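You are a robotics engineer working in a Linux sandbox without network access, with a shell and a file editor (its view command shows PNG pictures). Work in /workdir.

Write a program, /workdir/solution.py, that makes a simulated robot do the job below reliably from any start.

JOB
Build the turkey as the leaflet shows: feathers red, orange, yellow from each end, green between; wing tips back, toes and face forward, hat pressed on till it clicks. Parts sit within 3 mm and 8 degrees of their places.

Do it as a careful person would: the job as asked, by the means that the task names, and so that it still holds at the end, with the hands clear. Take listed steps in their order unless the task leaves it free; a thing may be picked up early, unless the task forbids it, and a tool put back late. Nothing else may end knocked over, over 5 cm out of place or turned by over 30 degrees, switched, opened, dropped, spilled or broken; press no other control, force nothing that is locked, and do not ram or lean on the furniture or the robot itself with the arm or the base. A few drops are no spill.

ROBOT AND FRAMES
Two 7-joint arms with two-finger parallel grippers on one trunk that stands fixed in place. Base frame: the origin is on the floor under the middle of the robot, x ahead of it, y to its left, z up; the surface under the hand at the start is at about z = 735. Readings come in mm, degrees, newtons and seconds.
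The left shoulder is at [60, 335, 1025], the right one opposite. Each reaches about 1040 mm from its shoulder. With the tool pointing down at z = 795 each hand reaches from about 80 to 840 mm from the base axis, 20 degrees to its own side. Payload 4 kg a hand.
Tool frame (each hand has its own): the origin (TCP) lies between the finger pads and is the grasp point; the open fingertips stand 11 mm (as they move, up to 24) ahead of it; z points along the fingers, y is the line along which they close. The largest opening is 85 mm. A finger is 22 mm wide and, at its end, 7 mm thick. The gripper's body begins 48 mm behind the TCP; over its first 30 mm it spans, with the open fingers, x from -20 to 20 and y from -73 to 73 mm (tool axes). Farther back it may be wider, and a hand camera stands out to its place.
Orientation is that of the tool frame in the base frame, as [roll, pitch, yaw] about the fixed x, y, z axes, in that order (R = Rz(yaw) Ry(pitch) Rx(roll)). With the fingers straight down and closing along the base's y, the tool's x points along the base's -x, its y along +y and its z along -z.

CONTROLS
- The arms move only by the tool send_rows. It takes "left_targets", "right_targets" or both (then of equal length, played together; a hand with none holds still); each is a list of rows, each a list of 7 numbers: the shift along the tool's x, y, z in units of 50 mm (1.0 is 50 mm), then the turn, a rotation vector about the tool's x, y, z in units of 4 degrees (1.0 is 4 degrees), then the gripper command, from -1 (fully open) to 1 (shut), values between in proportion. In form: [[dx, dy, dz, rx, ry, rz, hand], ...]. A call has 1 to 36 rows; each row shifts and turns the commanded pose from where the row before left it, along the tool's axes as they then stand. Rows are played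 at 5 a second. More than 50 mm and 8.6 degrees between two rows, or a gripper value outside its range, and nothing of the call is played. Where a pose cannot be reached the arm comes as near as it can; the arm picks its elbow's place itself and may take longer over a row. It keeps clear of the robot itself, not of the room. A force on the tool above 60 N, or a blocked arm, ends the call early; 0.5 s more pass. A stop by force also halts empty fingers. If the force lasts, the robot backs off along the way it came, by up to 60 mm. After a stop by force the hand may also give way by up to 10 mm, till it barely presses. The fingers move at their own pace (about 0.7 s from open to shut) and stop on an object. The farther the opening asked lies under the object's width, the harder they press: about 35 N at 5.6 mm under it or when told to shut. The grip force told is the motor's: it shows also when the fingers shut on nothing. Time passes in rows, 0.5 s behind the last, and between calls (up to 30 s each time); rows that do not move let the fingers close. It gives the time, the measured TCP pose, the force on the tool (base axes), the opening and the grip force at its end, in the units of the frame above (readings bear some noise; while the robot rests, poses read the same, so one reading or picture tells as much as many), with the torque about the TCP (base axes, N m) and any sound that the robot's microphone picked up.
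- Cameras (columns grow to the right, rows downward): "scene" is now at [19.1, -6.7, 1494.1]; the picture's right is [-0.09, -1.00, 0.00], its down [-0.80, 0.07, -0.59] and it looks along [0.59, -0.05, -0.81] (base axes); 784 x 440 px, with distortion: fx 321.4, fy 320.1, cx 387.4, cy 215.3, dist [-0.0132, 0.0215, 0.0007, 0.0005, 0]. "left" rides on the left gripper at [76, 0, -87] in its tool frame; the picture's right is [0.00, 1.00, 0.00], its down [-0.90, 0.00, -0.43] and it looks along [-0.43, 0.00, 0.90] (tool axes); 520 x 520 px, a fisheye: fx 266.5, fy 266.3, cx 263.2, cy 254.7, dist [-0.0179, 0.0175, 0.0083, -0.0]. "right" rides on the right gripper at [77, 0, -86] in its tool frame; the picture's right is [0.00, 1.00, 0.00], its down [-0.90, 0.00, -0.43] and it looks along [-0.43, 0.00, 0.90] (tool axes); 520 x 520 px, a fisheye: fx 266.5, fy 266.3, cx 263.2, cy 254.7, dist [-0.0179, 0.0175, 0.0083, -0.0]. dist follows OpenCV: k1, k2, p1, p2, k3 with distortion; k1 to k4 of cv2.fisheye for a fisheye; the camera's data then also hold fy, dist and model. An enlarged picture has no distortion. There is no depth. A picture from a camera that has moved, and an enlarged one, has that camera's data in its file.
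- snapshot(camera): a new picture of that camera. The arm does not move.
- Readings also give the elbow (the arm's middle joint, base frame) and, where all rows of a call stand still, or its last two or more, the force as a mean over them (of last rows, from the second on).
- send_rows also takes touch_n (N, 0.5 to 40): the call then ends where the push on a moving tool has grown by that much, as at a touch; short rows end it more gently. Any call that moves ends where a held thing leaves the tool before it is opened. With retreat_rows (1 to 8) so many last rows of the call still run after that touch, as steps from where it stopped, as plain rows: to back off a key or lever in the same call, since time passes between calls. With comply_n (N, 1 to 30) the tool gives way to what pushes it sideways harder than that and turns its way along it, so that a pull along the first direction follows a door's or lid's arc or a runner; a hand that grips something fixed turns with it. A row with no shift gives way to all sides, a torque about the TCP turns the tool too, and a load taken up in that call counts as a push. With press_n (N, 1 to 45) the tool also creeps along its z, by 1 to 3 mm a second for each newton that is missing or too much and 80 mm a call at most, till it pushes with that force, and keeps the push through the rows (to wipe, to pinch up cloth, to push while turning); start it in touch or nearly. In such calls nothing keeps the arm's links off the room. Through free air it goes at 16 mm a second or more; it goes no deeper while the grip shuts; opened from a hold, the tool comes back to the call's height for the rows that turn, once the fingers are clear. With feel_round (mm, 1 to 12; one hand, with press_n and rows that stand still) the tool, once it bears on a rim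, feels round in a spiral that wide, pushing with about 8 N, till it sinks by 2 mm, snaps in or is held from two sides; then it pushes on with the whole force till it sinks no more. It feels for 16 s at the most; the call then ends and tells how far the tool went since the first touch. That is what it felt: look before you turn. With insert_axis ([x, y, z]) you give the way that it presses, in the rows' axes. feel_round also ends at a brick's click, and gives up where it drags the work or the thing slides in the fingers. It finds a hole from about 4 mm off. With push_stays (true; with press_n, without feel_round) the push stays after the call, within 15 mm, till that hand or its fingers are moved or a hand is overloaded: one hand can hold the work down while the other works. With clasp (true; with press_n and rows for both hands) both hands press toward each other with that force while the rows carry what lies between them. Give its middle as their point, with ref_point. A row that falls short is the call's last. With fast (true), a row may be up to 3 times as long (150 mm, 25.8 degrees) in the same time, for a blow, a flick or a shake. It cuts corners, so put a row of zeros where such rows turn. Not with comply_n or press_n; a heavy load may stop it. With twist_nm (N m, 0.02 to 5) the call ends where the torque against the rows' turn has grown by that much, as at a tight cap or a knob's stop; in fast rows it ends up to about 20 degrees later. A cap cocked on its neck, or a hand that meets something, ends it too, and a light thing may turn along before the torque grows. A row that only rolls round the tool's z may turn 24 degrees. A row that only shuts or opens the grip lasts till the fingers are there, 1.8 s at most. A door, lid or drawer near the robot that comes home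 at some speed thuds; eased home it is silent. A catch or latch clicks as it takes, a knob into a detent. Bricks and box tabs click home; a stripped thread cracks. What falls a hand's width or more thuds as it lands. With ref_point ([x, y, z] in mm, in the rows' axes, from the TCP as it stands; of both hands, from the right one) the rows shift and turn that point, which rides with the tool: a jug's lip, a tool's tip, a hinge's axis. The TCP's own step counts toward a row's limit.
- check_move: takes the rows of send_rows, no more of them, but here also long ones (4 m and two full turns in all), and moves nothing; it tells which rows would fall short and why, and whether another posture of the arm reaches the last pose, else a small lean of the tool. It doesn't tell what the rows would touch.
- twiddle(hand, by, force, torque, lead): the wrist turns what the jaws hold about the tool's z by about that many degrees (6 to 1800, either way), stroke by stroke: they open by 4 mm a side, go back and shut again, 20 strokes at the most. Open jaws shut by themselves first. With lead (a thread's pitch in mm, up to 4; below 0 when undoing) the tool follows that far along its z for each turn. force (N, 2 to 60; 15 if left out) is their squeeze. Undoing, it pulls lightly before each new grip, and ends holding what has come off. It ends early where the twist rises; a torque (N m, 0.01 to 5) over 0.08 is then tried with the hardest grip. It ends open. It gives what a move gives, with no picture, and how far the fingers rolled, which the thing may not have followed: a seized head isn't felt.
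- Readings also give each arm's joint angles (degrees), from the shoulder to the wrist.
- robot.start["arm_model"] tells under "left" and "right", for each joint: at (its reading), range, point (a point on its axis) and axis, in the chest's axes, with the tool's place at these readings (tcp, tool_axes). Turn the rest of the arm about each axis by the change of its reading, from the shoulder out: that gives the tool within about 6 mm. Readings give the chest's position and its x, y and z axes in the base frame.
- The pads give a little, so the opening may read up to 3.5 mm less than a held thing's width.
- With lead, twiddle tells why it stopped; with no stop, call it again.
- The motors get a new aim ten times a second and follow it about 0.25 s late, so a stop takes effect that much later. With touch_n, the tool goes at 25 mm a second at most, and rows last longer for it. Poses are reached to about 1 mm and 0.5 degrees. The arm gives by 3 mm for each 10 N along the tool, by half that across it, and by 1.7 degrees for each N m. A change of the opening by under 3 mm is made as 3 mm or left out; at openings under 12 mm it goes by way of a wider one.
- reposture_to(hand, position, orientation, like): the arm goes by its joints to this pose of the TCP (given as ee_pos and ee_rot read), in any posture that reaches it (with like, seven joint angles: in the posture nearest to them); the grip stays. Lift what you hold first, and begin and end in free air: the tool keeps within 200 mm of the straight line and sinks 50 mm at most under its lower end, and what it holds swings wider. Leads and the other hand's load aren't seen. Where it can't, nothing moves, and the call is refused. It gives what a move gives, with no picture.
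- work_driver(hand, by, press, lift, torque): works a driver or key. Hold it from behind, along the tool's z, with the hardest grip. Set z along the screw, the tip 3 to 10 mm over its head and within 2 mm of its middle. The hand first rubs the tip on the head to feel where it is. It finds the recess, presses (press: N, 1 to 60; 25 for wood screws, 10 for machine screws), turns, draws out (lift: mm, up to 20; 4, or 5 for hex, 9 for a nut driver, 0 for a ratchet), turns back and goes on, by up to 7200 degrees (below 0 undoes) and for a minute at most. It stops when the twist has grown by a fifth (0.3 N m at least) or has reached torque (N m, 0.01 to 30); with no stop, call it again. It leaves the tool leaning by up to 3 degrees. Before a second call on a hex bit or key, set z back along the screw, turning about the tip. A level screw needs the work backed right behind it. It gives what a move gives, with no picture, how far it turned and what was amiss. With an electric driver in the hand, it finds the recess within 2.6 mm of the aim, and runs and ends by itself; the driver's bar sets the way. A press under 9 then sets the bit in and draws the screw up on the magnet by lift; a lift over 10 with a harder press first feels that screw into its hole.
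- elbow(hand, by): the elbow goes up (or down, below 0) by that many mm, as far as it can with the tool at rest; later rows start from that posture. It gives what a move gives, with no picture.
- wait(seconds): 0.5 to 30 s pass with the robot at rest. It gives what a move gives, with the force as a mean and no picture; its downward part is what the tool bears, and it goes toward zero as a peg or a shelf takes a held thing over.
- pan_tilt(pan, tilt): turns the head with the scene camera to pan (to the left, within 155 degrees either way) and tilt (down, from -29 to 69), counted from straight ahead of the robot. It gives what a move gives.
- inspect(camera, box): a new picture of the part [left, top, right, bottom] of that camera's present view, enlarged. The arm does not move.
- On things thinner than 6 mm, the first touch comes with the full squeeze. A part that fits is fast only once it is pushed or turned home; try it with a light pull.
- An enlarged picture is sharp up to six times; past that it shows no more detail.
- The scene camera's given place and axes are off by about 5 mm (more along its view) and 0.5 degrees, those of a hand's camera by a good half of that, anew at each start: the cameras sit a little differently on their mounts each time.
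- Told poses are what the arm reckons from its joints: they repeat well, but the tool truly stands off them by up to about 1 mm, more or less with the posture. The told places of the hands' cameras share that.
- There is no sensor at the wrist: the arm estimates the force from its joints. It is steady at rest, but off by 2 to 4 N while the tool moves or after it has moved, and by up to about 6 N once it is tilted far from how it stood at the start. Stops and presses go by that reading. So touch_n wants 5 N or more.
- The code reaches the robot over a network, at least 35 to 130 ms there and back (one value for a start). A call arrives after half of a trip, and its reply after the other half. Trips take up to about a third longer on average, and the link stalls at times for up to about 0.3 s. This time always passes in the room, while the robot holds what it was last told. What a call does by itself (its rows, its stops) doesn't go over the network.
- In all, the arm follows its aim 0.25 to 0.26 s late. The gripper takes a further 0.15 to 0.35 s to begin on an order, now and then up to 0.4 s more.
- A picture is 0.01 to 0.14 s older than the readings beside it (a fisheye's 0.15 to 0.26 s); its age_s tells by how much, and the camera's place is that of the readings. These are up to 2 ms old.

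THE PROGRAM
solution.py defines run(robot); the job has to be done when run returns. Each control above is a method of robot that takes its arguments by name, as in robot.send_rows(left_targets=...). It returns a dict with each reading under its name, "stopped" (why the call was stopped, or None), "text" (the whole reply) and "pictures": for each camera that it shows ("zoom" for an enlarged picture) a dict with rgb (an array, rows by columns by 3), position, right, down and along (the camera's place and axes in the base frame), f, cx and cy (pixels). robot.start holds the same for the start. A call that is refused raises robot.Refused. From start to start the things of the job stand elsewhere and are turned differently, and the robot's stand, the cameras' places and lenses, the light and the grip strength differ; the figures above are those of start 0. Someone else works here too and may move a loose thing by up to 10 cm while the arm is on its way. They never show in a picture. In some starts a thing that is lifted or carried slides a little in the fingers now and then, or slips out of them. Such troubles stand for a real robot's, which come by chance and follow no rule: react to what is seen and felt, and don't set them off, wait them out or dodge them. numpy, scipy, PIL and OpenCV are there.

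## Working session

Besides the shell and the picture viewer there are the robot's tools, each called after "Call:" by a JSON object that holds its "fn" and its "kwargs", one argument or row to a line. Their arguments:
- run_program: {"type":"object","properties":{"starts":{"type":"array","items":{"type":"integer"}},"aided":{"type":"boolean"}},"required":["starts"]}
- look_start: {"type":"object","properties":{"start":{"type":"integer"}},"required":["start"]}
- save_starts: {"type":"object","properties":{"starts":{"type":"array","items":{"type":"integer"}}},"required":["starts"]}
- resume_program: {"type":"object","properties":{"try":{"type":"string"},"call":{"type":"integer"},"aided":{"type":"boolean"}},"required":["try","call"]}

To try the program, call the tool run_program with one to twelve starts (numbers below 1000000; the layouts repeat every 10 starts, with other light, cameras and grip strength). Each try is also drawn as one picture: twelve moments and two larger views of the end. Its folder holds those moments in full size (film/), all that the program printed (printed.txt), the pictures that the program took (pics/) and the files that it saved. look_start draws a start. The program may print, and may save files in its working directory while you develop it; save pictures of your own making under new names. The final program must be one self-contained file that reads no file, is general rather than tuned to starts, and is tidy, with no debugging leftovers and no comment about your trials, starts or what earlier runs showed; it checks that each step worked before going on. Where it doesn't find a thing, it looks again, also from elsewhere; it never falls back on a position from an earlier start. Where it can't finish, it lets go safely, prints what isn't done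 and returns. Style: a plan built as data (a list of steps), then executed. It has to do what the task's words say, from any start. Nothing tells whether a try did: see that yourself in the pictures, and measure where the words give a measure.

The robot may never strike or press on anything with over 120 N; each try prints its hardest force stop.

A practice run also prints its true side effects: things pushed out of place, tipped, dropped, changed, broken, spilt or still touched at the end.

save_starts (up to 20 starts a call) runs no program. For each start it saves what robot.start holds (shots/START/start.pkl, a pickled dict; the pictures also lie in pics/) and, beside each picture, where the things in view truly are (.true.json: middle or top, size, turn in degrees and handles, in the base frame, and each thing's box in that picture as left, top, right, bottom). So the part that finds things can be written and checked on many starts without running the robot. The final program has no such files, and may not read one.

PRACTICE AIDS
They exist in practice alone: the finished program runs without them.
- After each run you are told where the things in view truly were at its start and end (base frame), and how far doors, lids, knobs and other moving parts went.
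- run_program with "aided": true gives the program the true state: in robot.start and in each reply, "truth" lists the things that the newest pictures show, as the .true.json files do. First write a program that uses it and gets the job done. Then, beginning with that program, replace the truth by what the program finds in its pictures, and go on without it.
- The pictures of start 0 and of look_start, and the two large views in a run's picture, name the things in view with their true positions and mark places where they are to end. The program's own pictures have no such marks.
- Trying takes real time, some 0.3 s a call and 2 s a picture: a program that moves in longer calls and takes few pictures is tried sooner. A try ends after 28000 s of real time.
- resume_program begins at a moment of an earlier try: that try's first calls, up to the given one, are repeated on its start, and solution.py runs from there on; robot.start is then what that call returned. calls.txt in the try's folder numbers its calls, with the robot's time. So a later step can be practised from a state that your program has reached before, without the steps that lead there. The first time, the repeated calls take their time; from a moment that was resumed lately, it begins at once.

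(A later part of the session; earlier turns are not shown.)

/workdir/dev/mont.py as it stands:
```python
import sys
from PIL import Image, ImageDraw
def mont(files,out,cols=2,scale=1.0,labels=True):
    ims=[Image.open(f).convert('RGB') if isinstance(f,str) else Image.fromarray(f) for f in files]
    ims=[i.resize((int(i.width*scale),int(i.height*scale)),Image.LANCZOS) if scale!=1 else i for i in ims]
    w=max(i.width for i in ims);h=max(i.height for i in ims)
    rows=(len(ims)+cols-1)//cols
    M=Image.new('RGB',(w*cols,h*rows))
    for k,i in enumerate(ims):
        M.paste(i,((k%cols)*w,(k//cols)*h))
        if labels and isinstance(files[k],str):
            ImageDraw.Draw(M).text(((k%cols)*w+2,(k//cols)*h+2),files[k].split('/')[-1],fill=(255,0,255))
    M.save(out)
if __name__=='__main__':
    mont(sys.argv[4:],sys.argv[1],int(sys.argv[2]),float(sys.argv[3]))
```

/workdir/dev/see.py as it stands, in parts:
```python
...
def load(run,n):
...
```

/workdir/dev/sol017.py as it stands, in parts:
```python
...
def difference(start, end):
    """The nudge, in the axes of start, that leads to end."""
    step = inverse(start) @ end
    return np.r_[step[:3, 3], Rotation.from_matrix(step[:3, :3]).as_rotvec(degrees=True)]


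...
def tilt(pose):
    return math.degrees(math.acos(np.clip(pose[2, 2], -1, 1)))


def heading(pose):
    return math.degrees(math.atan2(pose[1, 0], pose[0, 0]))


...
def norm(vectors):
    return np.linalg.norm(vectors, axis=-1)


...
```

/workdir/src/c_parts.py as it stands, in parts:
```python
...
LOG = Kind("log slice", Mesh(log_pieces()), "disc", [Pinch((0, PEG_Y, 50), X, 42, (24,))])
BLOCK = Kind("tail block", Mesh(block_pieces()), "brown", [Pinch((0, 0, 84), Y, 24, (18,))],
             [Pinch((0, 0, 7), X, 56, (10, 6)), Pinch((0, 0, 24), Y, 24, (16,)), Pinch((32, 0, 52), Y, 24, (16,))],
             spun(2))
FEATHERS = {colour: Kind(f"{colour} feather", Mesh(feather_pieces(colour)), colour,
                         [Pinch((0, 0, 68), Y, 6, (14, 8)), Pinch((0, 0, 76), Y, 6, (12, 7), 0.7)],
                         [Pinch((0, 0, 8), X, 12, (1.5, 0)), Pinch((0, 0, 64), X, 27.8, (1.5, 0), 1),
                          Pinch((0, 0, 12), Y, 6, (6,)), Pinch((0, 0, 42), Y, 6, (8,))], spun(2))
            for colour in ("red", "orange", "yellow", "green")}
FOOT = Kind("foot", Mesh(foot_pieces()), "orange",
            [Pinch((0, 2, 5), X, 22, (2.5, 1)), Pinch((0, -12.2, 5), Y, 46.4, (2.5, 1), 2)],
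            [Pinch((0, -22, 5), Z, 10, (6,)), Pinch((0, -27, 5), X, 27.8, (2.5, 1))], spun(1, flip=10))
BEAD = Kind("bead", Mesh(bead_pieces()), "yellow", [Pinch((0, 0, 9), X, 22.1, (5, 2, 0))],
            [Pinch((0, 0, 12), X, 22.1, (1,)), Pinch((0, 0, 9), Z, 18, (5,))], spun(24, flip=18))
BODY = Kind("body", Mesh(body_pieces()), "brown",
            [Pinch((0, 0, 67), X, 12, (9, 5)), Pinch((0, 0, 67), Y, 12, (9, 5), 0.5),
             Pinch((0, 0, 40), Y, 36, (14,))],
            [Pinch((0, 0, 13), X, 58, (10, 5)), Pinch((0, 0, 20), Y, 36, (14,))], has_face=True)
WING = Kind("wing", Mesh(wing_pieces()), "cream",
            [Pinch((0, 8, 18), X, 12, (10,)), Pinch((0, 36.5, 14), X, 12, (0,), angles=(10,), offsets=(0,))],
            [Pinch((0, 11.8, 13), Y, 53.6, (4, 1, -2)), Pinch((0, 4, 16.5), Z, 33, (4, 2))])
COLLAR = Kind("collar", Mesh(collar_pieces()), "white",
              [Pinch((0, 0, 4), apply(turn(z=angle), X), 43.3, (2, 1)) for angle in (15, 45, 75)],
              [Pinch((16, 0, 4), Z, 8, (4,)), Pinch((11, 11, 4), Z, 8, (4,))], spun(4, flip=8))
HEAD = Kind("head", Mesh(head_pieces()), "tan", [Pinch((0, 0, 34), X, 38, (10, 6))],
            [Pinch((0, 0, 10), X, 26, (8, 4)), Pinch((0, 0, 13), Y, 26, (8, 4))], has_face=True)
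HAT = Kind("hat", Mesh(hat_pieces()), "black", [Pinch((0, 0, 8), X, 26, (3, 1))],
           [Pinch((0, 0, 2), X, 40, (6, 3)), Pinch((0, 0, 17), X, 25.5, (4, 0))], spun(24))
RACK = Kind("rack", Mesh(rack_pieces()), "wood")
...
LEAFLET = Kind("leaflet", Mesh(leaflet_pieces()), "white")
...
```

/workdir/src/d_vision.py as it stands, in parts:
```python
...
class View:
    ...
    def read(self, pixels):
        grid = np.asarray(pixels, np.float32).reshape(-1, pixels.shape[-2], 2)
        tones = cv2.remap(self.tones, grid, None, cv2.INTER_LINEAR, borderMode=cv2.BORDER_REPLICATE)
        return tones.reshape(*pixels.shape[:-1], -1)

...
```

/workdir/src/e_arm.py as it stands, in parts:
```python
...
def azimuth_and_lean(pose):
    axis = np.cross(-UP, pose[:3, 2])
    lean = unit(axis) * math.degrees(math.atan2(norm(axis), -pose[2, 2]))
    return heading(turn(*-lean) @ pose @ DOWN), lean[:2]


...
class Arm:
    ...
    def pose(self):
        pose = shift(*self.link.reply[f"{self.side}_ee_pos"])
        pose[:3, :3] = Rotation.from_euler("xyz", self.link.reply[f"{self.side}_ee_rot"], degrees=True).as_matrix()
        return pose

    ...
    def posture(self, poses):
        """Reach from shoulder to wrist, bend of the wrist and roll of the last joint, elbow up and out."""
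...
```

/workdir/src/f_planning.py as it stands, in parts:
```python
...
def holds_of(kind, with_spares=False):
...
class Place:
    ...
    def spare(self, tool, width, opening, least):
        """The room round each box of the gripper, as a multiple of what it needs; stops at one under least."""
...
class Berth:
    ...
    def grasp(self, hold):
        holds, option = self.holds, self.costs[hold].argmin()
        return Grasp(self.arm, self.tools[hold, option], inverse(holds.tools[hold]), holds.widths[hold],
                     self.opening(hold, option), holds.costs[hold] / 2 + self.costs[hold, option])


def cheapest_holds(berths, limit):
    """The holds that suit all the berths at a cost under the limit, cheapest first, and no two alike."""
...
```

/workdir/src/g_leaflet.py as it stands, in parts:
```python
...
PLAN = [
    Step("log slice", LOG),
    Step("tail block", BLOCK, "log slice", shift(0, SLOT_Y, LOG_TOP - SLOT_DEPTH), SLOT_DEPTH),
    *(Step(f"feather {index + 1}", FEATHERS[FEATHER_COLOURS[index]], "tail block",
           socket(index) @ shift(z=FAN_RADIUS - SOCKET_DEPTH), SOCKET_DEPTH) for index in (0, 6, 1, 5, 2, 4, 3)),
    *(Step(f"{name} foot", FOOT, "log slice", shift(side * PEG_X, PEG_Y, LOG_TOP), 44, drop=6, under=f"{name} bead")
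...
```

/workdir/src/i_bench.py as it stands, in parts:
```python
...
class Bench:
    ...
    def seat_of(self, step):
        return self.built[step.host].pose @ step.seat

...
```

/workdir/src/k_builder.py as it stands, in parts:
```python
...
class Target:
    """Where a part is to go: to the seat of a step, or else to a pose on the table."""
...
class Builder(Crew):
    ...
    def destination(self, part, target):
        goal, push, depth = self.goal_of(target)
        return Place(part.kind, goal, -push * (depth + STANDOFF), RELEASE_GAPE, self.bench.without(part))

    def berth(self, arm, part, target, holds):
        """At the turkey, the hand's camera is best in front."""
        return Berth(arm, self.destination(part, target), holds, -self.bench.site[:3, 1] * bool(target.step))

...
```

View /workdir/dev/m.png

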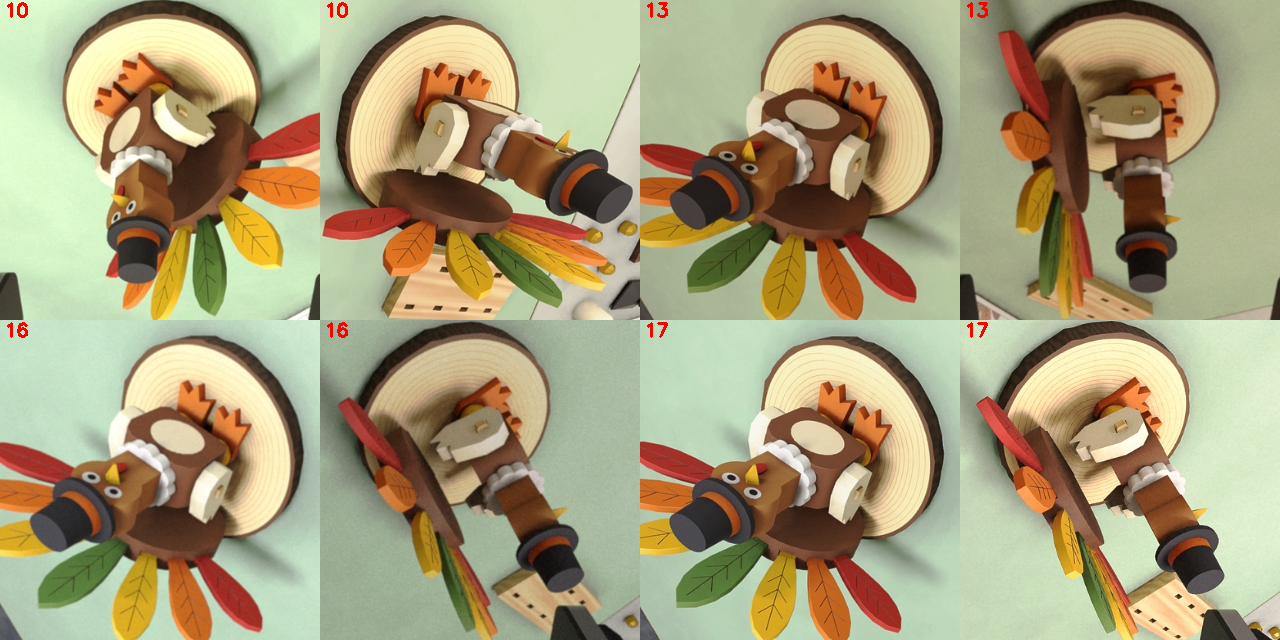

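```bash
cd /workdir && for s in 10 16 17; do echo "--- $s"; awk '/== right wing/{f=1} f{print} /== collar/{exit}' runs/022_start$s/log.txt | grep -E "==|leg|locate|SETB|take|misfit|TAP" | cut -c1-170 | head -34; done; echo; tail -40 runs/022_start18/log.txt | grep -v SETBACK | cut -c1-200; sed -n '283,292p' runs/022_start18/calls.txt | cut -c1-300
```

```text
--- 10
== right wing call 388 t=1003 real=917
 leg wing (532,-237,735 h36) -> (560,-94,735 h120) r c=0.3 w=12.0 (528,-232,767 az126 ln5) (554,-97,767 az-150 ln5) cpu=3 call 388
  locate v87 wing (532,-236,735 h36) moved [ 0.1  1.4 -0. ] 0deg s=0.78 r=0.71 
  take off=[-0.3 -0.4  0.1 -0.2  0.1  0.1] w=12.0 F=[ 1.3 -1.5 -0.4]
 leg wing (560,-94,735 h120) -> (550,-112,735 h0) l c=0.3 w=12.0 (552,-99,767 az-150 ln5) (550,-103,767 az90 ln5) cpu=2 call 402
  locate v89 wing (561,-94,735 h120) moved [ 1.1  0.1 -0. ] 0deg s=0.78 r=0.73 
  take off=[-0.5  0.3 -0.1  0.2  0.3 -0.1] w=12.0 F=[0.5 1.3 0.3]
 leg wing (550,-112,735 h0) -> (560,-106,735 h60) l c=0.3 w=12.0 (550,-103,767 az90 ln5) (552,-101,767 az150 ln5) cpu=2 call 416
  locate v91 wing (551,-111,735 h1) moved [0.4 0.7 0. ] 1deg s=0.70 r=0.65 
  take off=[ 0.7  0.3 -0.1  0.1 -0.   0.1] w=12.0 F=[-1.7  1.4  0.1]
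 leg wing (560,-106,735 h60) -> (550,-112,735 h0) l c=0.3 w=12.0 (552,-101,767 az150 ln5) (550,-103,767 az90 ln5) cpu=2 call 429
  locate v93 wing (560,-106,735 h61) moved [-0.6 -0.2  0. ] 1deg s=0.76 r=0.70 
  take off=[ 0.   0.1 -0.9 -0.2  0.1  0. ] w=12.0 F=[-0.4  1.5  1.4]
 leg wing (550,-112,735 h0) -> (560,-106,735 h60) l c=0.3 w=12.0 (550,-103,767 az90 ln5) (552,-101,767 az150 ln5) cpu=2 call 442
  locate v95 wing (550,-112,735 h1) moved [-0.3  0.2  0. ] 1deg s=0.70 r=0.66 
  take off=[ 0.3  0.1 -0.3 -0.1 -0.1 -0.2] w=12.0 F=[0.2 0.7 2.6]
 leg wing (560,-106,735 h60) -> (550,-112,735 h0) l c=0.3 w=12.0 (552,-101,767 az150 ln5) (550,-103,767 az90 ln5) cpu=2 call 455
  locate v97 wing (560,-106,735 h60) moved [ 0.  -0.3 -0. ] 0deg s=0.75 r=0.69 
  take off=[-0.2 -0.3  0.4  0.3  0.1 -0.1] w=12.0 F=[-0.2  0.2  1.8]
 leg wing (550,-112,735 h0) -> (560,-106,735 h60) l c=0.3 w=12.0 (550,-103,767 az90 ln5) (552,-101,767 az150 ln5) cpu=2 call 468
  locate v99 wing (550,-111,735 h0) moved [0.2 0.9 0. ] 0deg s=0.69 r=0.64 
  take off=[-0.2  0.2 -0.1 -0.  -0.3  0.2] w=12.0 F=[-1.6  1.7  0.8]
 leg wing (560,-106,735 h60) -> (550,-112,735 h0) l c=0.3 w=12.0 (552,-101,767 az150 ln5) (550,-103,767 az90 ln5) cpu=2 call 481
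  locate v101 wing (560,-106,735 h60) moved [-0.7 -0.  -0. ] 0deg s=0.74 r=0.69 
  take off=[-0.1  0.2 -0.9 -0.3  0.3  0.1] w=12.0 F=[-1.6  0.7  1.1]
 leg wing (550,-112,735 h0) -> (560,-106,735 h60) l c=0.3 w=12.0 (550,-103,767 az90 ln5) (552,-101,767 az150 ln5) cpu=2 call 494
  locate v103 wing (550,-111,735 h1) moved [ 0.4  0.9 -0. ] 1deg s=0.70 r=0.64 
  take off=[-0.1 -0.5 -0.3  0.3 -0.1  0. ] w=12.0 F=[-1.1  2.6  1.6]
 leg wing (560,-106,735 h60) -> (550,-112,735 h0) l c=0.3 w=12.0 (552,-101,767 az150 ln5) (550,-103,767 az90 ln5) cpu=2 call 507
  locate v105 wing (560,-106,735 h61) moved [-0.4 -0.1 -0. ] 1deg s=0.74 r=0.69 
  take off=[-0.9 -0.5 -0.4 -0.   0.1  0. ] w=12.0 F=[-0.9  1.2  2.2]
SETBACK no hold gets the wing to its place call 520 t=1282 real=1227 ['_run_code', '<module>', 'run', 'run', 'work', 'do', 'build_in', 'bring']
== right wing call 536 t=1323 real=1255
 leg wing (550,-112,735 h0) -> right wing r c=0.6 w=12 (550,-80,773 az90 ln10) (410,62,835 az-11 ln10) cpu=0 call 536
--- 16
== right wing call 424 t=934 real=934
 leg wing (579,-334,735 h158) -> (375,88,735 h0) r c=0.2 w=12.0 (576,-342,767 az68 ln0) (375,96,767 az-90 ln0) cpu=3 call 424
  locate v75 wing (582,-337,735 h158) moved [ 3.1 -2.9  0. ] 0deg s=0.80 r=0.70 
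  take off=[-0.2  0.   0.4 -0.2 -0.2 -0.1] w=12.1 F=[3.3 1.6 0.2]
 leg wing (375,88,735 h0) -> (385,94,735 h60) r c=0.2 w=12.0 (375,97,767 az-90 ln5) (377,99,767 az-30 ln5) cpu=2 call 439
  locate v77 wing (374,89,735 h-0) moved [-0.8  0.4  0. ] 0deg s=0.73 r=0.70 
  take off=[ 0.5  0.2  0.2 -0.1  0.   0. ] w=12.1 F=[ 2.5  1.2 -1.2]
 leg wing (385,94,735 h60) -> (375,88,735 h0) r c=0.2 w=12.0 (377,99,767 az-30 ln5) (375,97,767 az-90 ln5) cpu=2 call 452
  locate v79 wing (385,94,735 h60) moved [ 0.3 -0.1  0. ] 0deg s=0.75 r=0.72 
  take off=[-0.1  0.4 -0.5  0.2 -0.3 -0.1] w=12.1 F=[2.7 1.7 1.2]
 leg wing (375,88,735 h0) -> (385,94,735 h60) r c=0.2 w=12.0 (375,97,767 az-90 ln5) (377,99,767 az-30 ln5) cpu=2 call 465
  locate v81 wing (374,89,735 h-1) moved [-0.4  0.7  0. ] 1deg s=0.73 r=0.69 
  take off=[-0.8  0.7  0.1  0.1 -0.3  0.3] w=12.1 F=[ 2.4  0.2 -0.2]
 leg wing (385,94,735 h60) -> (375,88,735 h0) r c=0.2 w=12.0 (377,99,767 az-30 ln5) (375,97,767 az-90 ln5) cpu=2 call 478
  locate v83 wing (386,94,735 h60) moved [ 0.4 -0.1  0. ] 0deg s=0.76 r=0.73 
  take off=[-0.3 -0.2  0.6  0.   0.   0.2] w=12.1 F=[3.2 0.4 0.7]
 leg wing (375,88,735 h0) -> (385,94,735 h60) r c=0.2 w=12.0 (375,97,767 az-90 ln5) (377,99,767 az-30 ln5) cpu=2 call 491
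  locate v85 wing (375,89,735 h-0) moved [-0.1  0.9  0. ] 0deg s=0.73 r=0.68 
  take off=[ 0.4 -0.3 -0.4 -0.  -0.2 -0. ] w=12.1 F=[4.5 2.  1.8]
 leg wing (385,94,735 h60) -> (375,88,735 h0) r c=0.2 w=12.0 (377,99,767 az-30 ln5) (375,97,767 az-90 ln5) cpu=2 call 504
  locate v87 wing (385,93,735 h60) moved [ 0.2 -0.6  0. ] 0deg s=0.77 r=0.74 
  take off=[-0.8  0.1  0.2 -0.4 -0.2 -0.1] w=12.1 F=[ 1.2  2.7 -0.1]
 leg wing (375,88,735 h0) -> (385,94,735 h60) r c=0.2 w=12.0 (375,97,767 az-90 ln5) (377,99,767 az-30 ln5) cpu=2 call 517
  locate v89 wing (375,89,735 h-0) moved [-0.1  1.   0. ] 0deg s=0.71 r=0.69 
  take off=[ 0.3  0.3 -0.2  0.1 -0.1  0.1] w=12.1 F=[ 4.2  0.2 -0.7]
 leg wing (385,94,735 h60) -> (375,88,735 h0) r c=0.2 w=12.0 (377,99,767 az-30 ln5) (375,97,767 az-90 ln5) cpu=2 call 530
  locate v91 wing (386,94,735 h59) moved [0.5 0.3 0. ] 1deg s=0.77 r=0.73 
  take off=[-0.7  0.4  0.6 -0.3 -0.2 -0. ] w=12.1 F=[3.1 0.3 1.9]
 leg wing (375,88,735 h0) -> (385,94,735 h60) r c=0.2 w=12.0 (375,97,767 az-90 ln5) (377,99,767 az-30 ln5) cpu=2 call 543
  locate v93 wing (375,89,735 h1) moved [-0.3  0.4  0. ] 1deg s=0.73 r=0.69 
  take off=[-0.2  0.6 -0.5  0.3  0.2 -0.2] w=12.1 F=[1.5 1.  1.8]
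SETBACK no hold gets the wing to its place call 556 t=1202 real=1240 ['_run_code', '<module>', 'run', 'run', 'work', 'do', 'build_in', 'bring']
== right wing call 573 t=1241 real=1268
 leg wing (385,94,735 h60) -> right wing r c=0.5 w=12 (357,110,773 az150 ln10) (419,-87,834 az-30 ln10) cpu=0 call 573
--- 17
== right wing call 292 t=669 real=698
 leg wing (590,-362,735 h177) -> (475,38,735 h0) r c=0.2 w=12.0 (589,-370,767 az87 ln0) (475,46,767 az-90 ln0) cpu=3 call 292
  locate v57 wing (604,-364,735 h176) moved [13.7 -2.5  0. ] 1deg s=0.75 r=0.67 
  take off=[ 0.2  0.3 -0.1  0.   0.4  0. ] w=11.9 F=[-0.5 -0.4  0.6]
 leg wing (475,38,735 h0) -> (485,44,735 h60) r c=0.2 w=12.0 (475,46,767 az-90 ln0) (478,48,767 az-30 ln0) cpu=2 call 307
  locate v59 wing (476,37,735 h0) moved [ 1.  -0.9  0. ] 0deg s=0.75 r=0.68 
  take off=[-0.2  0.4 -0.7 -0.2  0.1 -0.2] w=11.9 F=[-0.4  0.   0.1]
 leg wing (485,44,735 h60) -> (485,56,735 h120) l c=0.2 w=12.0 (479,47,767 az150 ln5) (479,53,767 az-150 ln5) cpu=3 call 320
  locate v61 wing (485,46,735 h61) moved [ 0.2  1.4 -0. ] 1deg s=0.72 r=0.65 
  take off=[-0.5  0.1 -0.  -0.2 -0.1  0. ] w=11.9 F=[-1.9  0.1 -1.4]
 leg wing (485,56,735 h120) -> (485,44,735 h60) r c=0.1 w=12.0 (478,52,767 az-150 ln0) (478,48,767 az150 ln0) cpu=2 call 335
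  locate v63 wing (484,55,735 h120) moved [-1.2 -1.   0. ] 0deg s=0.56 r=0.46 
  take off=[ 0.4 -0.   0.5 -0.1  0.   0.3] w=11.9 F=[-0.3 -0.1  0.4]
 leg wing (485,44,735 h60) -> (485,56,735 h120) l c=0.2 w=12.0 (479,47,767 az150 ln5) (479,53,767 az-150 ln5) cpu=2 call 350
  locate v65 wing (485,45,735 h60) moved [-0.3  1.  -0. ] 0deg s=0.72 r=0.65 
  take off=[-0.1 -0.  -0.1 -0.3  0.3  0.3] w=11.9 F=[-1.1  1.2  1. ]
 leg wing (485,56,735 h120) -> (485,44,735 h60) r c=0.1 w=12.0 (478,52,767 az-150 ln0) (478,48,767 az150 ln0) cpu=2 call 364
  locate v67 wing (484,55,735 h120) moved [-1.1 -0.7  0. ] 0deg s=0.71 r=0.63 
  take off=[ 0.3 -0.3 -0.7  0.   0.4 -0.4] w=11.9 F=[-0.6 -0.9  0.7]
 leg wing (485,44,735 h60) -> (485,56,735 h120) l c=0.2 w=12.0 (479,47,767 az150 ln5) (479,53,767 az-150 ln5) cpu=3 call 380
  locate v69 wing (485,46,735 h60) moved [-0.6  1.7 -0. ] 0deg s=0.71 r=0.63 
  take off=[ 0.   0.5  0.4 -0.1  0.1 -0. ] w=11.9 F=[-0.5  1.1  0.8]
 leg wing (485,56,735 h120) -> (485,44,735 h60) r c=0.1 w=12.0 (478,52,767 az-150 ln0) (478,48,767 az150 ln0) cpu=2 call 395
  locate v71 wing (484,54,735 h120) moved [-1.2 -1.4  0. ] 0deg s=0.62 r=0.53 
  take off=[-0.2  0.1 -0.6 -0.1 -0.2 -0.3] w=11.9 F=[-1.4  0.   1.1]
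 leg wing (485,44,735 h60) -> (485,56,735 h120) l c=0.2 w=12.0 (479,47,767 az150 ln5) (479,53,767 az-150 ln5) cpu=3 call 411
  locate v73 wing (485,45,735 h61) moved [ 0.1  0.9 -0. ] 1deg s=0.73 r=0.66 
  take off=[-0.2 -0.6 -0.3 -0.2 -0.1  0.1] w=11.9 F=[-2.2  1.   1.1]
 leg wing (485,56,735 h120) -> (485,44,735 h60) r c=0.1 w=12.0 (478,52,767 az-150 ln0) (478,48,767 az150 ln0) cpu=2 call 426
  locate v75 wing (484,55,735 h120) moved [-0.9 -1.1  0. ] 0deg s=0.72 r=0.64 
  take off=[-0.3 -0.5 -0.3  0.4 -0.2 -0.1] w=11.9 F=[-1.  -0.1  1.6]
SETBACK no hold gets the wing to its place call 443 t=1046 real=1072 ['_run_code', '<module>', 'run', 'run', 'work', 'do', 'build_in', 'bring']
== right wing call 462 t=1090 real=1104
 leg wing (485,44,735 h60) -> right wing r c=0.5 w=12 (457,60,773 az150 ln10) (440,-88,835 az-30 ln10) cpu=0 call 462

  locate v46 bead (926,-390,735 h16) moved [ 0.5  0.2 -0.1] 3deg s=0.76 r=0.65 
  take off=[-0.7 -0.6  0.7  0.3  0.1 -0.1] w=22.1 F=[-0.6 -1.4  2.3]
  measure v47 part [-0.5 -0.1  1.   0.   0.7 -0. ] s=0.74/0.42 log [0.1 0.1 0.3 0. ] s=0.84/0.87
  push short=-0.1 F=[ 0.  -0.2  2.3] w=22.1 off=[ 0.2  0.4  0.   0.3 -0.1 -0.2]
  measure v48 part [-0.6 -0.3  0.1 -2.7  0.5 -0.2] s=0.45/0.57 log [-0.6  0.2  0.  -0. ] s=0.85/0.62
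  misfit [-0.1  0.4  2.9]
== body call 250 t=531 real=561
 leg body (498,-283,735 h3) -> body r c=0.7 w=12 (498,-283,817 az93 ln0) (391,73,867 az-5 ln0) cpu=2 call 250
  locate v49 body (498,-283,735 h4) moved [ 0.4  0.  -0.1] 1deg s=0.73 r=0.59 
  take off=[-0.2 -0.1  0.4 -0.3 -0.1  0.1] w=12.0 F=[-1.4  0.5  0.6]
  measure v50 part [ 0.2  0.  -0.6  0.3 -0.  -0.1] s=0.68/0.60 log [-1.  -0.  -0.7  0.5] s=0.91/0.91
  push short=0.7 F=[-0.8 -1.3  4.1] w=12.0 off=[ 0.4  0.4 -0.7  0.1 -0.3 -0.3]
  measure v51 part [ 0.3  0.  -0.6 -0.7 -0.  -0.2] s=0.69/0.64 log [-0.   0.   0.  -0.4] s=0.92/0.87
  misfit [0.1 0.2 0.6]
== right wing call 267 t=577 real=612
 leg wing (833,-104,735 h-164) -> (419,-165,735 h-150) l c=9.3 w=12 (832,-102,763 az-71 ln45) (418,-163,763 az-60 ln45) cpu=1 call 267
  locate v52 wing (834,-99,735 h-165) moved [0.7 4.8 0. ] 1deg s=0.67 r=0.57 
  take off=[ 0.2 -0.3  0.1 -0.1  0.2  0.1] w=12.0 F=[ 3.5  0.2 -1. ]
  measure v53 part [-0.4 -0.  -1.2  0.1  0.5 -0. ] s=0.74/0.70
  push short=0.5 F=[ 2.3 -0.4 -0.5] w=12.0 off=[-1.   0.1  0.3  0.1 -0.3  0. ]
 leg wing (419,-165,735 h-150) -> right wing r c=1.1 w=12 (435,-193,773 az-60 ln10) (427,106,834 az-5 ln10) cpu=0 call 283
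RECOVER call 286 t=635 real=676
RECOVER call 289 t=638 real=678
RECOVER call 292 t=641 real=680
RECOVER call 295 t=644 real=682
RECOVER call 298 t=648 real=684
RECOVER call 301 t=650 real=686
RECOVER call 303 t=652 real=687
end call 311 t=658 real=691
283 625.5 s send_rows
284 632.7 s send_rows
285 634.1 s send_rows
286 634.8 s send_rows
287 636.4 s send_rows
288 637.2 s send_rows
289 637.9 s send_rows
290 639.6 s send_rows
291 640.4 s send_rows
292 641.1 s send_rows
```

```bash
cd /workdir && cat >> dev/lib.py <<'E'
KINDS_={k.name:k for k in [LOG,BLOCK,FOOT,BEAD,BODY,WING,COLLAR,HEAD,HAT,RACK,LEAFLET,*FEATHERS.values()]}
def state(run,call):
    class U(pickle.Unpickler):
        def persistent_load(s,p): return {'k':lambda:KINDS_[p[1]],'s':lambda:PLAN[p[1]],'z':lambda:np.zeros(p[1],np.float32),'r':lambda:None,'c':lambda:globals()[p[1]]}[p[0]]()
    return U(open(glob.glob(f'/workdir/runs/{run}*')[0]+f'/s{call}.pkl','rb')).load()
def sh(p): return f'({p[0,3]:.0f},{p[1,3]:.0f},{p[2,3]:.0f} h{heading(p):.0f}'+(f' t{tilt(p):.0f})' if tilt(p)>1 else ')')
def tl(p):
    az,ln=azimuth_and_lean(p);return f'({p[0,3]:.0f},{p[1,3]:.0f},{p[2,3]:.0f} az{az:.0f} ln{norm(ln):.0f})'
STEP={s.name:s for s in PLAN}
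E
cat > dev/t_dbg.py <<'E'
exec(open('/workdir/dev/lib.py').read())
for run,call in (('022_start10',388),('022_start10',536),('022_start17',292),('022_start16',424)):
    B=state(run,call);b=B.bench;st=STEP['right wing']
    print(run,call,'body',difference(b.seat_of(STEP['body']),b.built['body'].pose),'block',difference(b.seat_of(STEP['tail block']),b.built['tail block'].pose))
    part=[t for t in b.loose if t.kind is WING][0]
    for arm in B.arms:
        be=B.berth(arm,part,Target(st),holds_of(WING))
        out=[]
        for h in itertools.islice(cheapest_holds([be],30),4): g=be.grasp(h);out.append(f'{h}:{g.cost:.1f}{tl(g.tool)}')
        print('  ',arm.side,out)
    H=holds_of(WING);pl=B.destination(part,Target(st))
    for h in range(len(H.tools)):
        if abs(H.tools[h][1,3])>25 : print('   hold',h,H.tools[h][:3,3],pl.spare(pl.pose@H.tools[h],12,18,0).round(1))
E
python dev/t_dbg.py 2>&1 | cut -c1-220 | head -60
```

```text
022_start10 388 body [-0.05 -0.01  0.24 -0.62  0.12  0.13] block [ 0.25  0.2   0.23 -0.2   0.52 -0.39]
   left []
   right []
   hold 432 [ 0.   32.3  37.83] [ 2.6  3.3  5.6 10.3  3.4 10.   4.8 10.7  3.5  8.7  4.5 10.7  5.2  0.   5.3  5.3 20.   9.2  8.5 10.7]
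   hold 433 [ 0.   32.3  37.83] [ 3.3  2.6 10.3  5.6 10.   3.4 10.7  4.8  8.7  3.5 10.7  4.5  5.2  5.3  5.3  5.3  0.6  9.2  8.5 10.7]
022_start10 536 body [-0.05  0.05  0.   -0.49  0.24  0.42] block [ 0.4   0.22 -0.49 -0.35  0.1  -0.29]
   left ['433:0.6(410,62,835 az-11 ln10)']
   right ['433:0.3(410,62,835 az-11 ln10)']
   hold 432 [ 0.   32.3  37.83] [ 2.6  3.3  5.6 10.8  3.4 10.4  4.8 10.7  3.5  9.3  4.5 10.7  5.2  0.7  5.3  5.3 20.  10.4  9.2 10.7]
   hold 433 [ 0.   32.3  37.83] [ 3.3  2.6 10.8  5.6 10.4  3.4 10.7  4.8  9.3  3.5 10.7  4.5  5.2  5.3  5.3  5.3  4.4 10.4  9.2 10.7]
022_start17 292 body [ 0.05  0.56  0.39 -0.53 -0.02  0.11] block [ 0.43 -0.03  0.39 -0.16  0.44  0.01]
   left []
   right []
   hold 432 [ 0.   32.3  37.83] [ 2.6  3.3  5.6  9.1  3.4  9.7  4.8 10.3  3.5  7.7  4.5 10.7  5.1  0.   5.3  5.3 20.   8.9  8.  10.7]
   hold 433 [ 0.   32.3  37.83] [ 3.3  2.6  9.1  5.6  9.7  3.4 10.3  4.8  7.7  3.5 10.7  4.5  5.1  5.3  5.3  5.3  0.4  8.9  8.  10.7]
022_start16 424 body [ 0.1  -0.07 -0.18 -0.78  0.13  0.57] block [ 0.17  0.23 -0.13 -0.09  0.38 -0.13]
   left []
   right []
   hold 432 [ 0.   32.3  37.83] [ 2.6  3.3  5.6 10.4  3.4  9.9  4.8 10.7  3.5  8.7  4.5 10.7  5.2  0.   5.3  5.3 20.   9.1  7.7 10.7]
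   hold 433 [ 0.   32.3  37.83] [ 3.3  2.6 10.4  5.6  9.9  3.4 10.7  4.8  8.7  3.5 10.7  4.5  5.2  5.3  5.3  5.3  0.6  9.1  7.7 10.7]
```

```bash
cd /workdir && awk '/== right wing/{f=1} f{print} /== collar/{exit}' runs/022_start13/log.txt | grep -vE "talock|take off" | cut -c1-170 | head -70; cat dev/t_wing.py
```

```text
== right wing call 359 t=781 real=825
 leg wing (361,155,735 h116) -> (425,138,735 h0) r c=0.1 w=12.0 (353,152,767 az26 ln0) (425,146,767 az-90 ln0) cpu=3 call 359
  locate v67 wing (359,156,735 h116) moved [-1.3  0.4  0. ] 0deg s=0.76 r=0.73 
  measure v68 part [ 0.7  0.1 -0.7  0.1 -0.5  0.6] s=0.64/0.56
  push short=0.7 F=[-0.5  0.   1.8] w=12.1 off=[ 0.   0.6 -0.7  0.1  0.4 -0.2]
 leg wing (425,138,735 h0) -> (435,144,735 h60) r c=0.1 w=12.0 (425,146,767 az-90 ln0) (428,148,767 az-30 ln0) cpu=2 call 372
  locate v69 wing (426,138,735 h0) moved [ 0.7 -0.1  0. ] 0deg s=0.68 r=0.64 
  measure v70 part [ 0.8 -0.   0.1  0.1 -1.   0.5] s=0.61/0.60
  push short=0.7 F=[-1.7  0.4  2.7] w=12.1 off=[-0.8  0.3 -0.7 -0.2 -0.  -0.2]
 leg wing (435,144,735 h60) -> (425,138,735 h0) r c=0.1 w=12.0 (428,148,767 az-30 ln0) (425,146,767 az-90 ln0) cpu=2 call 385
  locate v71 wing (436,144,735 h61) moved [1. 0. 0.] 1deg s=0.78 r=0.71 
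  measure v72 part [-3.4 -0.   1.8 -0.1 -1.1  0.5] s=0.44/0.54
SETBACK the right arm met something call 396 t=860 real=919 ['run', 'run', 'work', 'do', 'build_in', 'bring', 'insert', 'move']
RECOVER call 396 t=860 real=919
  PUT DOWN right call 396 t=860 real=919
    call 399 send_rows stopped=stopped in row 17 (right hand): the force on the tool changed by as much as was asked; the commanded pose now  
review v 73 []
inspect v 74 [] call 418 t=914 real=964
== right wing call 418 t=914 real=964
 leg wing (385,169,745 h60) -> right wing r c=0.4 w=12 (357,185,783 az150 ln10) (416,-22,835 az-23 ln10) cpu=0 call 418
  locate v75 wing (381,170,745 h60) moved [-4.2  1.9 -0.2] 1deg s=0.41 r=0.49 
    call 426 send_rows stopped=stopped in row 4 (right hand): the held thing left the tool; the commanded pose is now the measured one 
SETBACK the wing slipped out of the fingers call 427 t=935 real=978 ['do', 'build_in', 'bring', 'travel', 'travel', 'move', 'play']
RECOVER call 427 t=935 real=978
review v 76 []
inspect v 77 [] call 442 t=976 real=1012
 guesses v 78 wing ['(353,193,741 h-134 t90)'] call 446 t=976 real=1018
 examine v 79 wing (353,193,741 h-134 t90) -> (349,190,742 h-146 t90) 0.58 call 450 t=991 real=1027
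== right wing call 450 t=991 real=1027
 leg wing (349,190,742 h-146 t90) -> (460,169,735 h60) l c=8.6 w=53.6 (328,174,761 az64 ln30) (460,192,759 az60 ln60) cpu=1 call 450
  locate v80 wing (349,192,741 h-135 t91) moved [ 0.5  1.8 -1.3] 1deg s=0.76 r=0.57 
  measure v81 part [ 0.6 -0.2 -1.  -0.8  1.1 -0.1] s=0.63/0.57
  push short=-0.2 F=[-3.3  1.2  1.2] w=54.7 off=[-0.4  0.  -0.3  0.1 -0.1 -0.2]
 leg wing (460,169,735 h60) -> right wing r c=0.6 w=12 (432,185,773 az150 ln10) (416,-22,835 az-23 ln10) cpu=0 call 464
  locate v82 wing (460,169,735 h60) moved [0.3 0.3 0. ] 0deg s=0.62 r=0.51 
  second eye (439,150,880 az-20 ln45)
  measure v83 part [ 0.3 -0.3 -0.2  0.1  0.5 -0.1] s=0.47/0.51/0.55 log [-1.2 -0.6 -0.1  0.1] s=0.88/0.85/0.83
  measure v84 part [ 0.1 -0.2 -0.3 -0.1 -0.3 -0.1] s=0.49/0.37/0.60 log [ 0.2  0.6 -0.   0. ] s=0.91/0.84/0.81
  push short=0.1 F=[-1.2  0.  -1.9] w=12.1 off=[ 0.2  0.1 -0.  -0.2 -0.3  0.1]
  measure v85 part [ 0.5 -0.2  0.1 -1.   0.4 -0.1] s=0.66/0.58/0.63 log [ 0.8 -0.1 -0.1 -0.1] s=0.92/0.86/0.83
  misfit [0.5 0.2 0.8]
== left wing call 488 t=1076 real=1129
 leg wing (556,-286,735 h28) -> left wing r c=0.6 w=12 (541,-257,773 az118 ln10) (388,-87,835 az-23 ln10) cpu=0 call 488
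  locate v86 wing (556,-285,735 h29) moved [ 0.3  0.4 -0. ] 0deg s=0.64 r=0.55 
  second eye (357,50,885 az180 ln45)
  measure v87 part [ 1.4 -0.4  0.3  0.3 -3.3  0.3] s=0.52/0.00/0.57 log [-1.3  0.5 -0.3  0.5] s=0.88/0.87/0.84
SETBACK the wing has shifted too far in the fingers call 503 t=1124 real=1172 ['run', 'run', 'work', 'do', 'build_in', 'bring', 'insert', 'line_up']
RECOVER call 503 t=1124 real=1172
  PUT DOWN right call 505 t=1132 real=1179
review v 88 []
inspect v 89 [] call 524 t=1185 real=1224
== left wing call 524 t=1185 real=1224
 leg wing (486,-295,736 h120) -> left wing r c=0.6 w=12 (458,-311,774 az-150 ln10) (388,-88,835 az-23 ln10) cpu=0 call 524
  locate v90 wing (485,-296,735 h120) moved [-0.6 -0.8 -0.7] 0deg s=0.63 r=0.56 
  second eye (360,50,884 az180 ln45)
  measure v91 part [ 1.2 -0.2 -0.6  0.1  0.7  0.2] s=0.51/0.00/0.45 log [-1.7  0.3 -0.4  0.3] s=0.88/0.87/0.84
  measure v92 part [ 0.2 -0.2  0.9  0.2  2.3  0.2] s=0.56/0.10/0.62 log [ 0.1 -0.2 -0.  -0.4] s=0.91/0.87/0.82
  push short=-0.0 F=[-1.4 -2.1 -1.6] w=12.1 off=[-0.4  0.   0.7 -0.1  2.1 -0.3]
  measure v93 part [ 1.1  0.4 -0.5  1.1 -0.3 -0.4] s=0.67/0.22/0.58 log [ 1.2 -0.3  0.1  0.1] s=0.91/0.89/0.86
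  misfit [0.2 0.3 1. ]
== collar call 546 t=1227 real=1288
exec(open('/workdir/dev/lib.py').read())
b=Bench.__new__(Bench);b.leaflet=Thing(LEAFLET,shift(950,50,735)@turn(z=-90));b.rack=[];b.loose=[]
b.site=shift(430,-20,735)@turn(z=-108)
n=[s.name for s in PLAN].index('left wing');st=PLAN[n];b.built={'log slice':Thing(LOG,b.site)}
for s in PLAN[1:n]: b.built[s.name]=Thing(s.kind,b.seat_of(s))
seat=b.seat_of(st);push=seat[:3,:3]@st.push
P={k:np.concatenate([apply(t.pose,t.kind.mesh.surface(1.2)) for kk,t in b.built.items() if k in kk]).astype(np.float32) for k in('body','block','feather')}
out=np.array([(-8,0),(24,0),(38,8.7),(38.6,10),(30.5,13),(34.9,19),(35,20.1),(24,22),(25.6,26.8),(25.7,28.1),(4,33),(-9,31),(-15,23),(-15,10)],np.float32)
G=np.array([(0,y,z) for y in np.arange(-15,39,.5) for z in np.arange(0,34,.5) if cv2.pointPolygonTest(out,(float(y),float(z)),False)>0])
def area(T,d):
    q=apply(inverse(T),G-(0,0,d));x=abs(q[:,0]);z=fingertip(12)-q[:,2]
    return ((x<11)&(z>0)&(np.hypot(np.maximum(x-6,0),np.maximum(5-z,0))<5)).sum()*.25
for ang in (0,3,6,9,12):
  for z in (15,13,11,9):
    for y in np.arange(28,46,.5):
        jaws=shift(0,y,z);jaws[:3,:3]=np.c_[np.cross(X,-Z),X,-Z]
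        T=jaws@turn(y=ang)@turn(z=180)@shift(0,0,-fingertip(12));tool=seat@T
        r={k:np.minimum(room(p,tool,gripper_boxes(12),16),room(p,tool,gripper_boxes(18),16)) for k,p in P.items()}
        if r['body'].min()>=2: break
    print(ang,z,y,'block %.1f'%r['block'].min(),'feath %.1f box%d'%(r['feather'].min(),r['feather'].argmin()),'others %.1f'%np.delete(r['feather'],16).min(),'area',area(T,0),area(T,6),area(T,12))
```

```bash
cd /workdir && sed -i 's/for ang in (0,3,6,9,12):/for ang in (6,10,13,16,20):/; s/for z in (15,13,11,9):/for z in (16,14,12,10):/' dev/t_wing.py && python dev/t_wing.py; python dev/see.py 022_start13 "72,83,87" 4 0.6
```

```text
6 16 34.0 block 7.1 feath 1.0 box16 others 7.6 area 81.25 14.5 0.25
6 14 34.5 block 6.6 feath 0.0 box16 others 6.6 area 94.25 27.75 3.5
6 12 34.5 block 5.7 feath 0.0 box16 others 6.4 area 113.75 52.75 7.5
6 10 34.5 block 4.1 feath 0.0 box16 others 6.3 area 141.75 74.75 11.25
10 16 36.0 block 5.2 feath 3.6 box16 others 13.8 area 65.75 6.25 0.0
10 14 36.5 block 4.7 feath 1.6 box16 others 13.2 area 75.75 19.0 0.5
10 12 37.0 block 4.2 feath 0.0 box16 others 12.5 area 87.0 35.5 1.0
10 10 40.5 block 0.7 feath 0.0 box16 others 8.9 area 60.5 24.25 0.0
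13 16 37.5 block 3.8 feath 5.7 box16 others 12.8 area 54.5 2.25 0.0
13 14 38.0 block 3.3 feath 3.6 box16 others 12.3 area 62.5 15.5 0.0
13 12 41.0 block 0.3 feath 1.0 box16 others 9.3 area 41.5 16.25 0.0
13 10 42.5 block 0.0 feath 0.0 box16 others 7.9 area 44.5 15.25 0.0
16 16 39.5 block 1.9 feath 7.8 box16 others 10.9 area 39.0 1.0 0.0
16 14 40.0 block 1.4 feath 5.7 box16 others 10.4 area 44.25 12.5 0.0
16 12 44.0 block 0.0 feath 2.7 box16 others 6.4 area 18.75 6.5 0.0
16 10 44.5 block 0.0 feath 0.6 box16 others 6.0 area 29.25 7.5 0.0
20 16 42.0 block 0.0 feath 8.7 box1 others 8.7 area 23.75 1.5 0.0
20 14 45.5 block 0.0 feath 5.2 box1 others 5.2 area 8.5 0.75 0.0
20 12 45.5 block 0.0 feath 5.2 box1 others 5.2 area 15.0 3.0 0.0
20 10 45.5 block 0.0 feath 4.1 box16 others 5.2 area 27.25 5.25 0.0
```

View /workdir/dev/m.png

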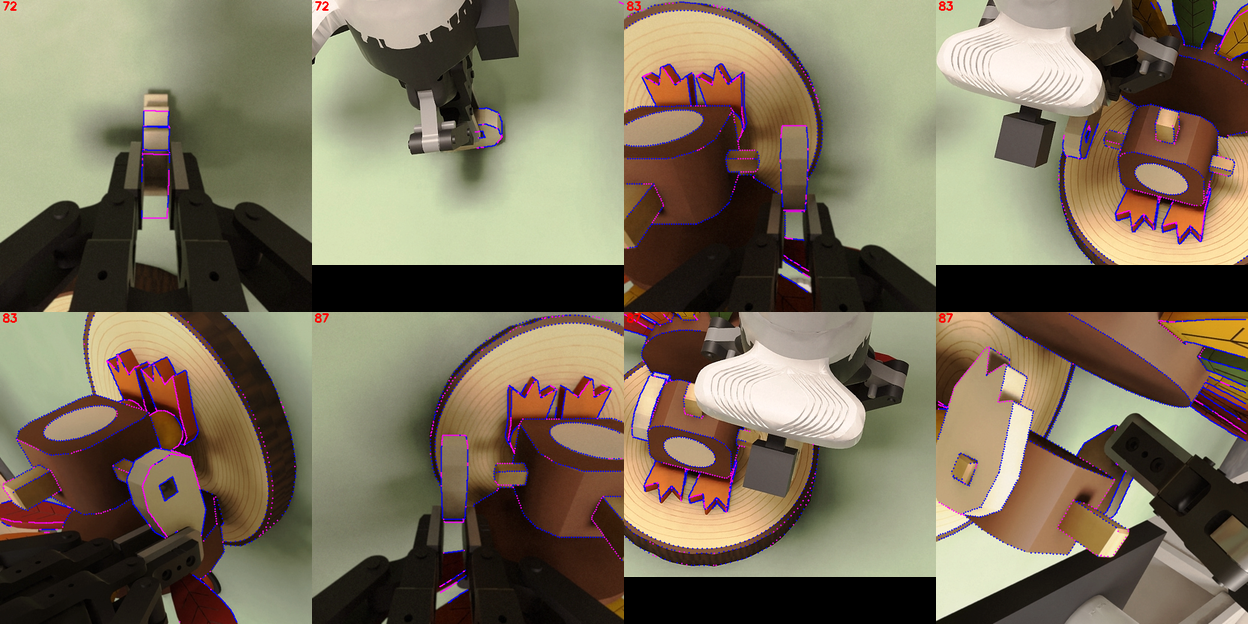

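```bash
cd /workdir && ls runs/022_start18/s*.pkl | tail -30 | tr '\n' ' '; cat > dev/t_dbg.py <<'E'
exec(open('/workdir/dev/lib.py').read())
for c in (267,286,289,303):
    B=state('022_start18',c);a=B.arms[0];r=B.link.reply
    print(c,tl(a.pose),r['left_joint angles'],r['left_elbow'],np.round(a.posture(a.pose)),r['text'][:330] if c>280 else '')
print([j for j in r['arm_model']['left']['range']])
E
python dev/t_dbg.py; python dev/see.py 022_start10 "49,50" 3 0.6; grep -A28 "== left bead" runs/022_start10/log.txt | grep -v talock| head -42 | cut -c1-170
```

```text
runs/022_start18/s117.pkl runs/022_start18/s13.pkl runs/022_start18/s135.pkl runs/022_start18/s153.pkl runs/022_start18/s168.pkl runs/022_start18/s185.pkl runs/022_start18/s216.pkl runs/022_start18/s232.pkl runs/022_start18/s250.pkl runs/022_start18/s267.pkl runs/022_start18/s286.pkl runs/022_start18/s289.pkl runs/022_start18/s29.pkl runs/022_start18/s292.pkl runs/022_start18/s295.pkl runs/022_start18/s298.pkl runs/022_start18/s301.pkl runs/022_start18/s303.pkl runs/022_start18/s44.pkl runs/022_start18/s62.pkl runs/022_start18/s82.pkl runs/022_start18/s99.pkl 267 (291,540,1040 az110 ln0) [1.4, 1.0, 45.5, 107.1, -0.9, 72.4, 114.5] [72.0, 336.9, 1445.1] [451.  74.  98.] 
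286 (330,279,1001 az-176 ln17) [52.7, -14.2, 49.0, 126.1, 175.5, -53.5, 174.9] [6.0, 413.1, 1434.0] [353.  54.  -6.] time_s: 634.8
left_ee_pos: [330.5, 279.1, 1000.9]
left_ee_rot: [164.4, -7.7, 4.8]
left_contact_force: [1.6, -0.4, -3.0]
left_moment: [-0.04, -0.16, -0.14]
left_width: 18.4
left_finger_force: 0.1
left_joint angles: [52.7, -14.2, 49.0, 126.1, 175.5, -53.5, 174.9]
left_elbow: [6.0, 413.1, 1434.0]
left hand out of reach, approached 
289 (324,292,1048 az-176 ln17) [41.5, -16.7, 39.1, 119.4, 175.5, -64.2, 175.1] [-23.1, 412.9, 1429.1] [388.  64.  -3.] time_s: 637.9
left_ee_pos: [323.5, 292.2, 1048.2]
left_ee_rot: [164.4, -7.7, 4.8]
left_contact_force: [-0.2, 0.8, -1.8]
left_moment: [-0.14, -0.19, -0.12]
left_width: 18.4
left_finger_force: 0.1
left_joint angles: [41.5, -16.7, 39.1, 119.4, 175.5, -64.2, 175.1]
left_elbow: [-23.1, 412.9, 1429.1]
left hand out of reach, approache
303 (292,340,1237 az-177 ln18) [32.6, -19.0, 34.1, 85.7, 175.0, -101.6, 176.0] [-49.2, 407.0, 1424.1] [548. 103.   5.] time_s: 652.2
left_ee_pos: [292.3, 339.6, 1236.7]
left_ee_rot: [164.1, -7.6, 4.5]
left_contact_force: [0.6, 0.9, -3.5]
left_moment: [-0.26, -0.07, 0.12]
left_width: 18.4
left_finger_force: 0.1
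left_joint angles: [32.6, -19.0, 34.1, 85.7, 175.0, -101.6, 176.0]
left_elbow: [-49.2, 407.0, 1424.1]
left hand out of reach, approached 
[[-175.0, 175.0], [-126.0, 126.0], [-175.0, 175.0], [2.0, 145.0], [-175.0, 175.0], [-117.0, 117.0], [-175.0, 175.0]]
== left bead call 237 t=540 real=546
 leg bead (895,-370,735 h14) -> left bead r c=6.6 w=22.1 (888,-374,768 az29 ln35) (366,24,800 az-72 ln35) cpu=4 call 237
  locate v46 bead (907,-366,735 h13) moved [12.2  4.4  0. ] 0deg s=0.70 r=0.63 
  take off=[-0.4 -0.7 -0.1 -0.2 -0.1 -0.4] w=21.3 F=[ 0.7 -0.5  1.1]
  measure v47 part [ 0.7 -0.3 -0.5  0.1  0.4 -0. ] s=0.75/0.00 log [0.4 0.8 0.2 0.4] s=0.82/0.01
  push short=-0.3 F=[0.3 0.1 2.6] w=21.3 off=[ 0.2  0.9  0.2  0.1 -0.2  0.1]
  measure v48 part [ 0.  -0.9 -0.7  0.4 -0.1 -0.9] s=0.58/0.00 log [-1.7 -0.9  0.1 -0.1] s=0.84/0.01
SETBACK the bead does not show at its place call 255 t=594 real=607 ['run', 'run', 'work', 'do', 'build_in', 'check']
RECOVER call 255 t=594 real=607
review v 49 []
inspect v 50 [] call 270 t=636 real=636
 guesses v 51 bead ['(379,19,774 h-100 t126)'] call 274 t=636 real=641
 examine v 52 bead (379,19,774 h-100 t126) -> None 0.45 call 280 t=655 real=654
 guesses v 53 bead ['(369,20,768 h-101)', '(451,71,768 h78 t90)'] call 282 t=663 real=661
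 examine v 54 bead (451,71,768 h78 t90) -> None 0.05 call 288 t=688 real=678
 guesses v 55 bead ['(369,19,768 h-98)', '(363,5,774 h157 t126)'] call 291 t=701 real=687
 guesses v 56 bead [] call 293 t=710 real=694
 guesses v 57 bead ['(371,18,757 h10)', '(369,18,768 h-106)'] call 296 t=720 real=702
 guesses v 58 bead ['(369,19,768 h-103)', '(458,-15,752 h-126 t126)'] call 299 t=731 real=710
 examine v 59 bead (458,-15,752 h-126 t126) -> None 0.08 call 301 t=738 real=716
 guesses v 60 bead [] call 304 t=752 real=726
 guesses v 61 bead [] call 307 t=764 real=733
 guesses v 62 bead [] call 310 t=776 real=741
 guesses v 63 bead [] call 313 t=787 real=747
 guesses v 64 bead ['(405,-357,746 h36 t90)'] call 316 t=795 real=753
 examine v 65 bead (405,-357,746 h36 t90) -> None 0.04 call 320 t=807 real=762
 guesses v 66 bead [] call 323 t=820 real=770
 guesses v 67 bead [] call 326 t=829 real=776
--
== left bead call 362 t=942 real=853
 guesses v 82 bead ['(368,20,768 h-101)'] call 367 t=946 real=860
 examine v 83 bead (368,20,768 h-101) -> (369,19,768 h-105) 0.54 call 371 t=962 real=872
== body call 371 t=962 real=872
 leg body (425,-500,735 h107) -> body r c=0.7 w=12 (425,-500,817 az-163 ln0) (372,35,868 az-12 ln0) cpu=0 call 371
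  locate v84 body (424,-501,735 h107) moved [-0.5 -1.1 -0. ] 0deg s=0.79 r=0.68 
  take off=[ 0.1 -0.1 -0.1  0.2 -0.1  0. ] w=12.0 F=[ 0.8 -1.4 -0.1]
  measure v85 part [ 0.5 -0.2 -1.1 -0.   0.4  0.7] s=0.64/0.53 log [ 0.4  0.1 -0.4  0.1] s=0.86/0.91
  push short=0.5 F=[-0.6 -0.6  1.4] w=12.0 off=[ 0.3  0.7 -0.5  0.2 -0.1  0.2]
  measure v86 part [ 0.7 -0.  -0.6 -0.7  0.3  0.3] s=0.70/0.61 log [ 0.4 -0.1 -0.3 -0.1] s=0.91/0.89
  misfit [0.2 0.  0.6]
== right wing call 388 t=1003 real=917
 leg wing (532,-237,735 h36) -> (560,-94,735 h120) r c=0.3 w=12.0 (528,-232,767 az126 ln5) (554,-97,767 az-150 ln5) cpu=3 call 388
```

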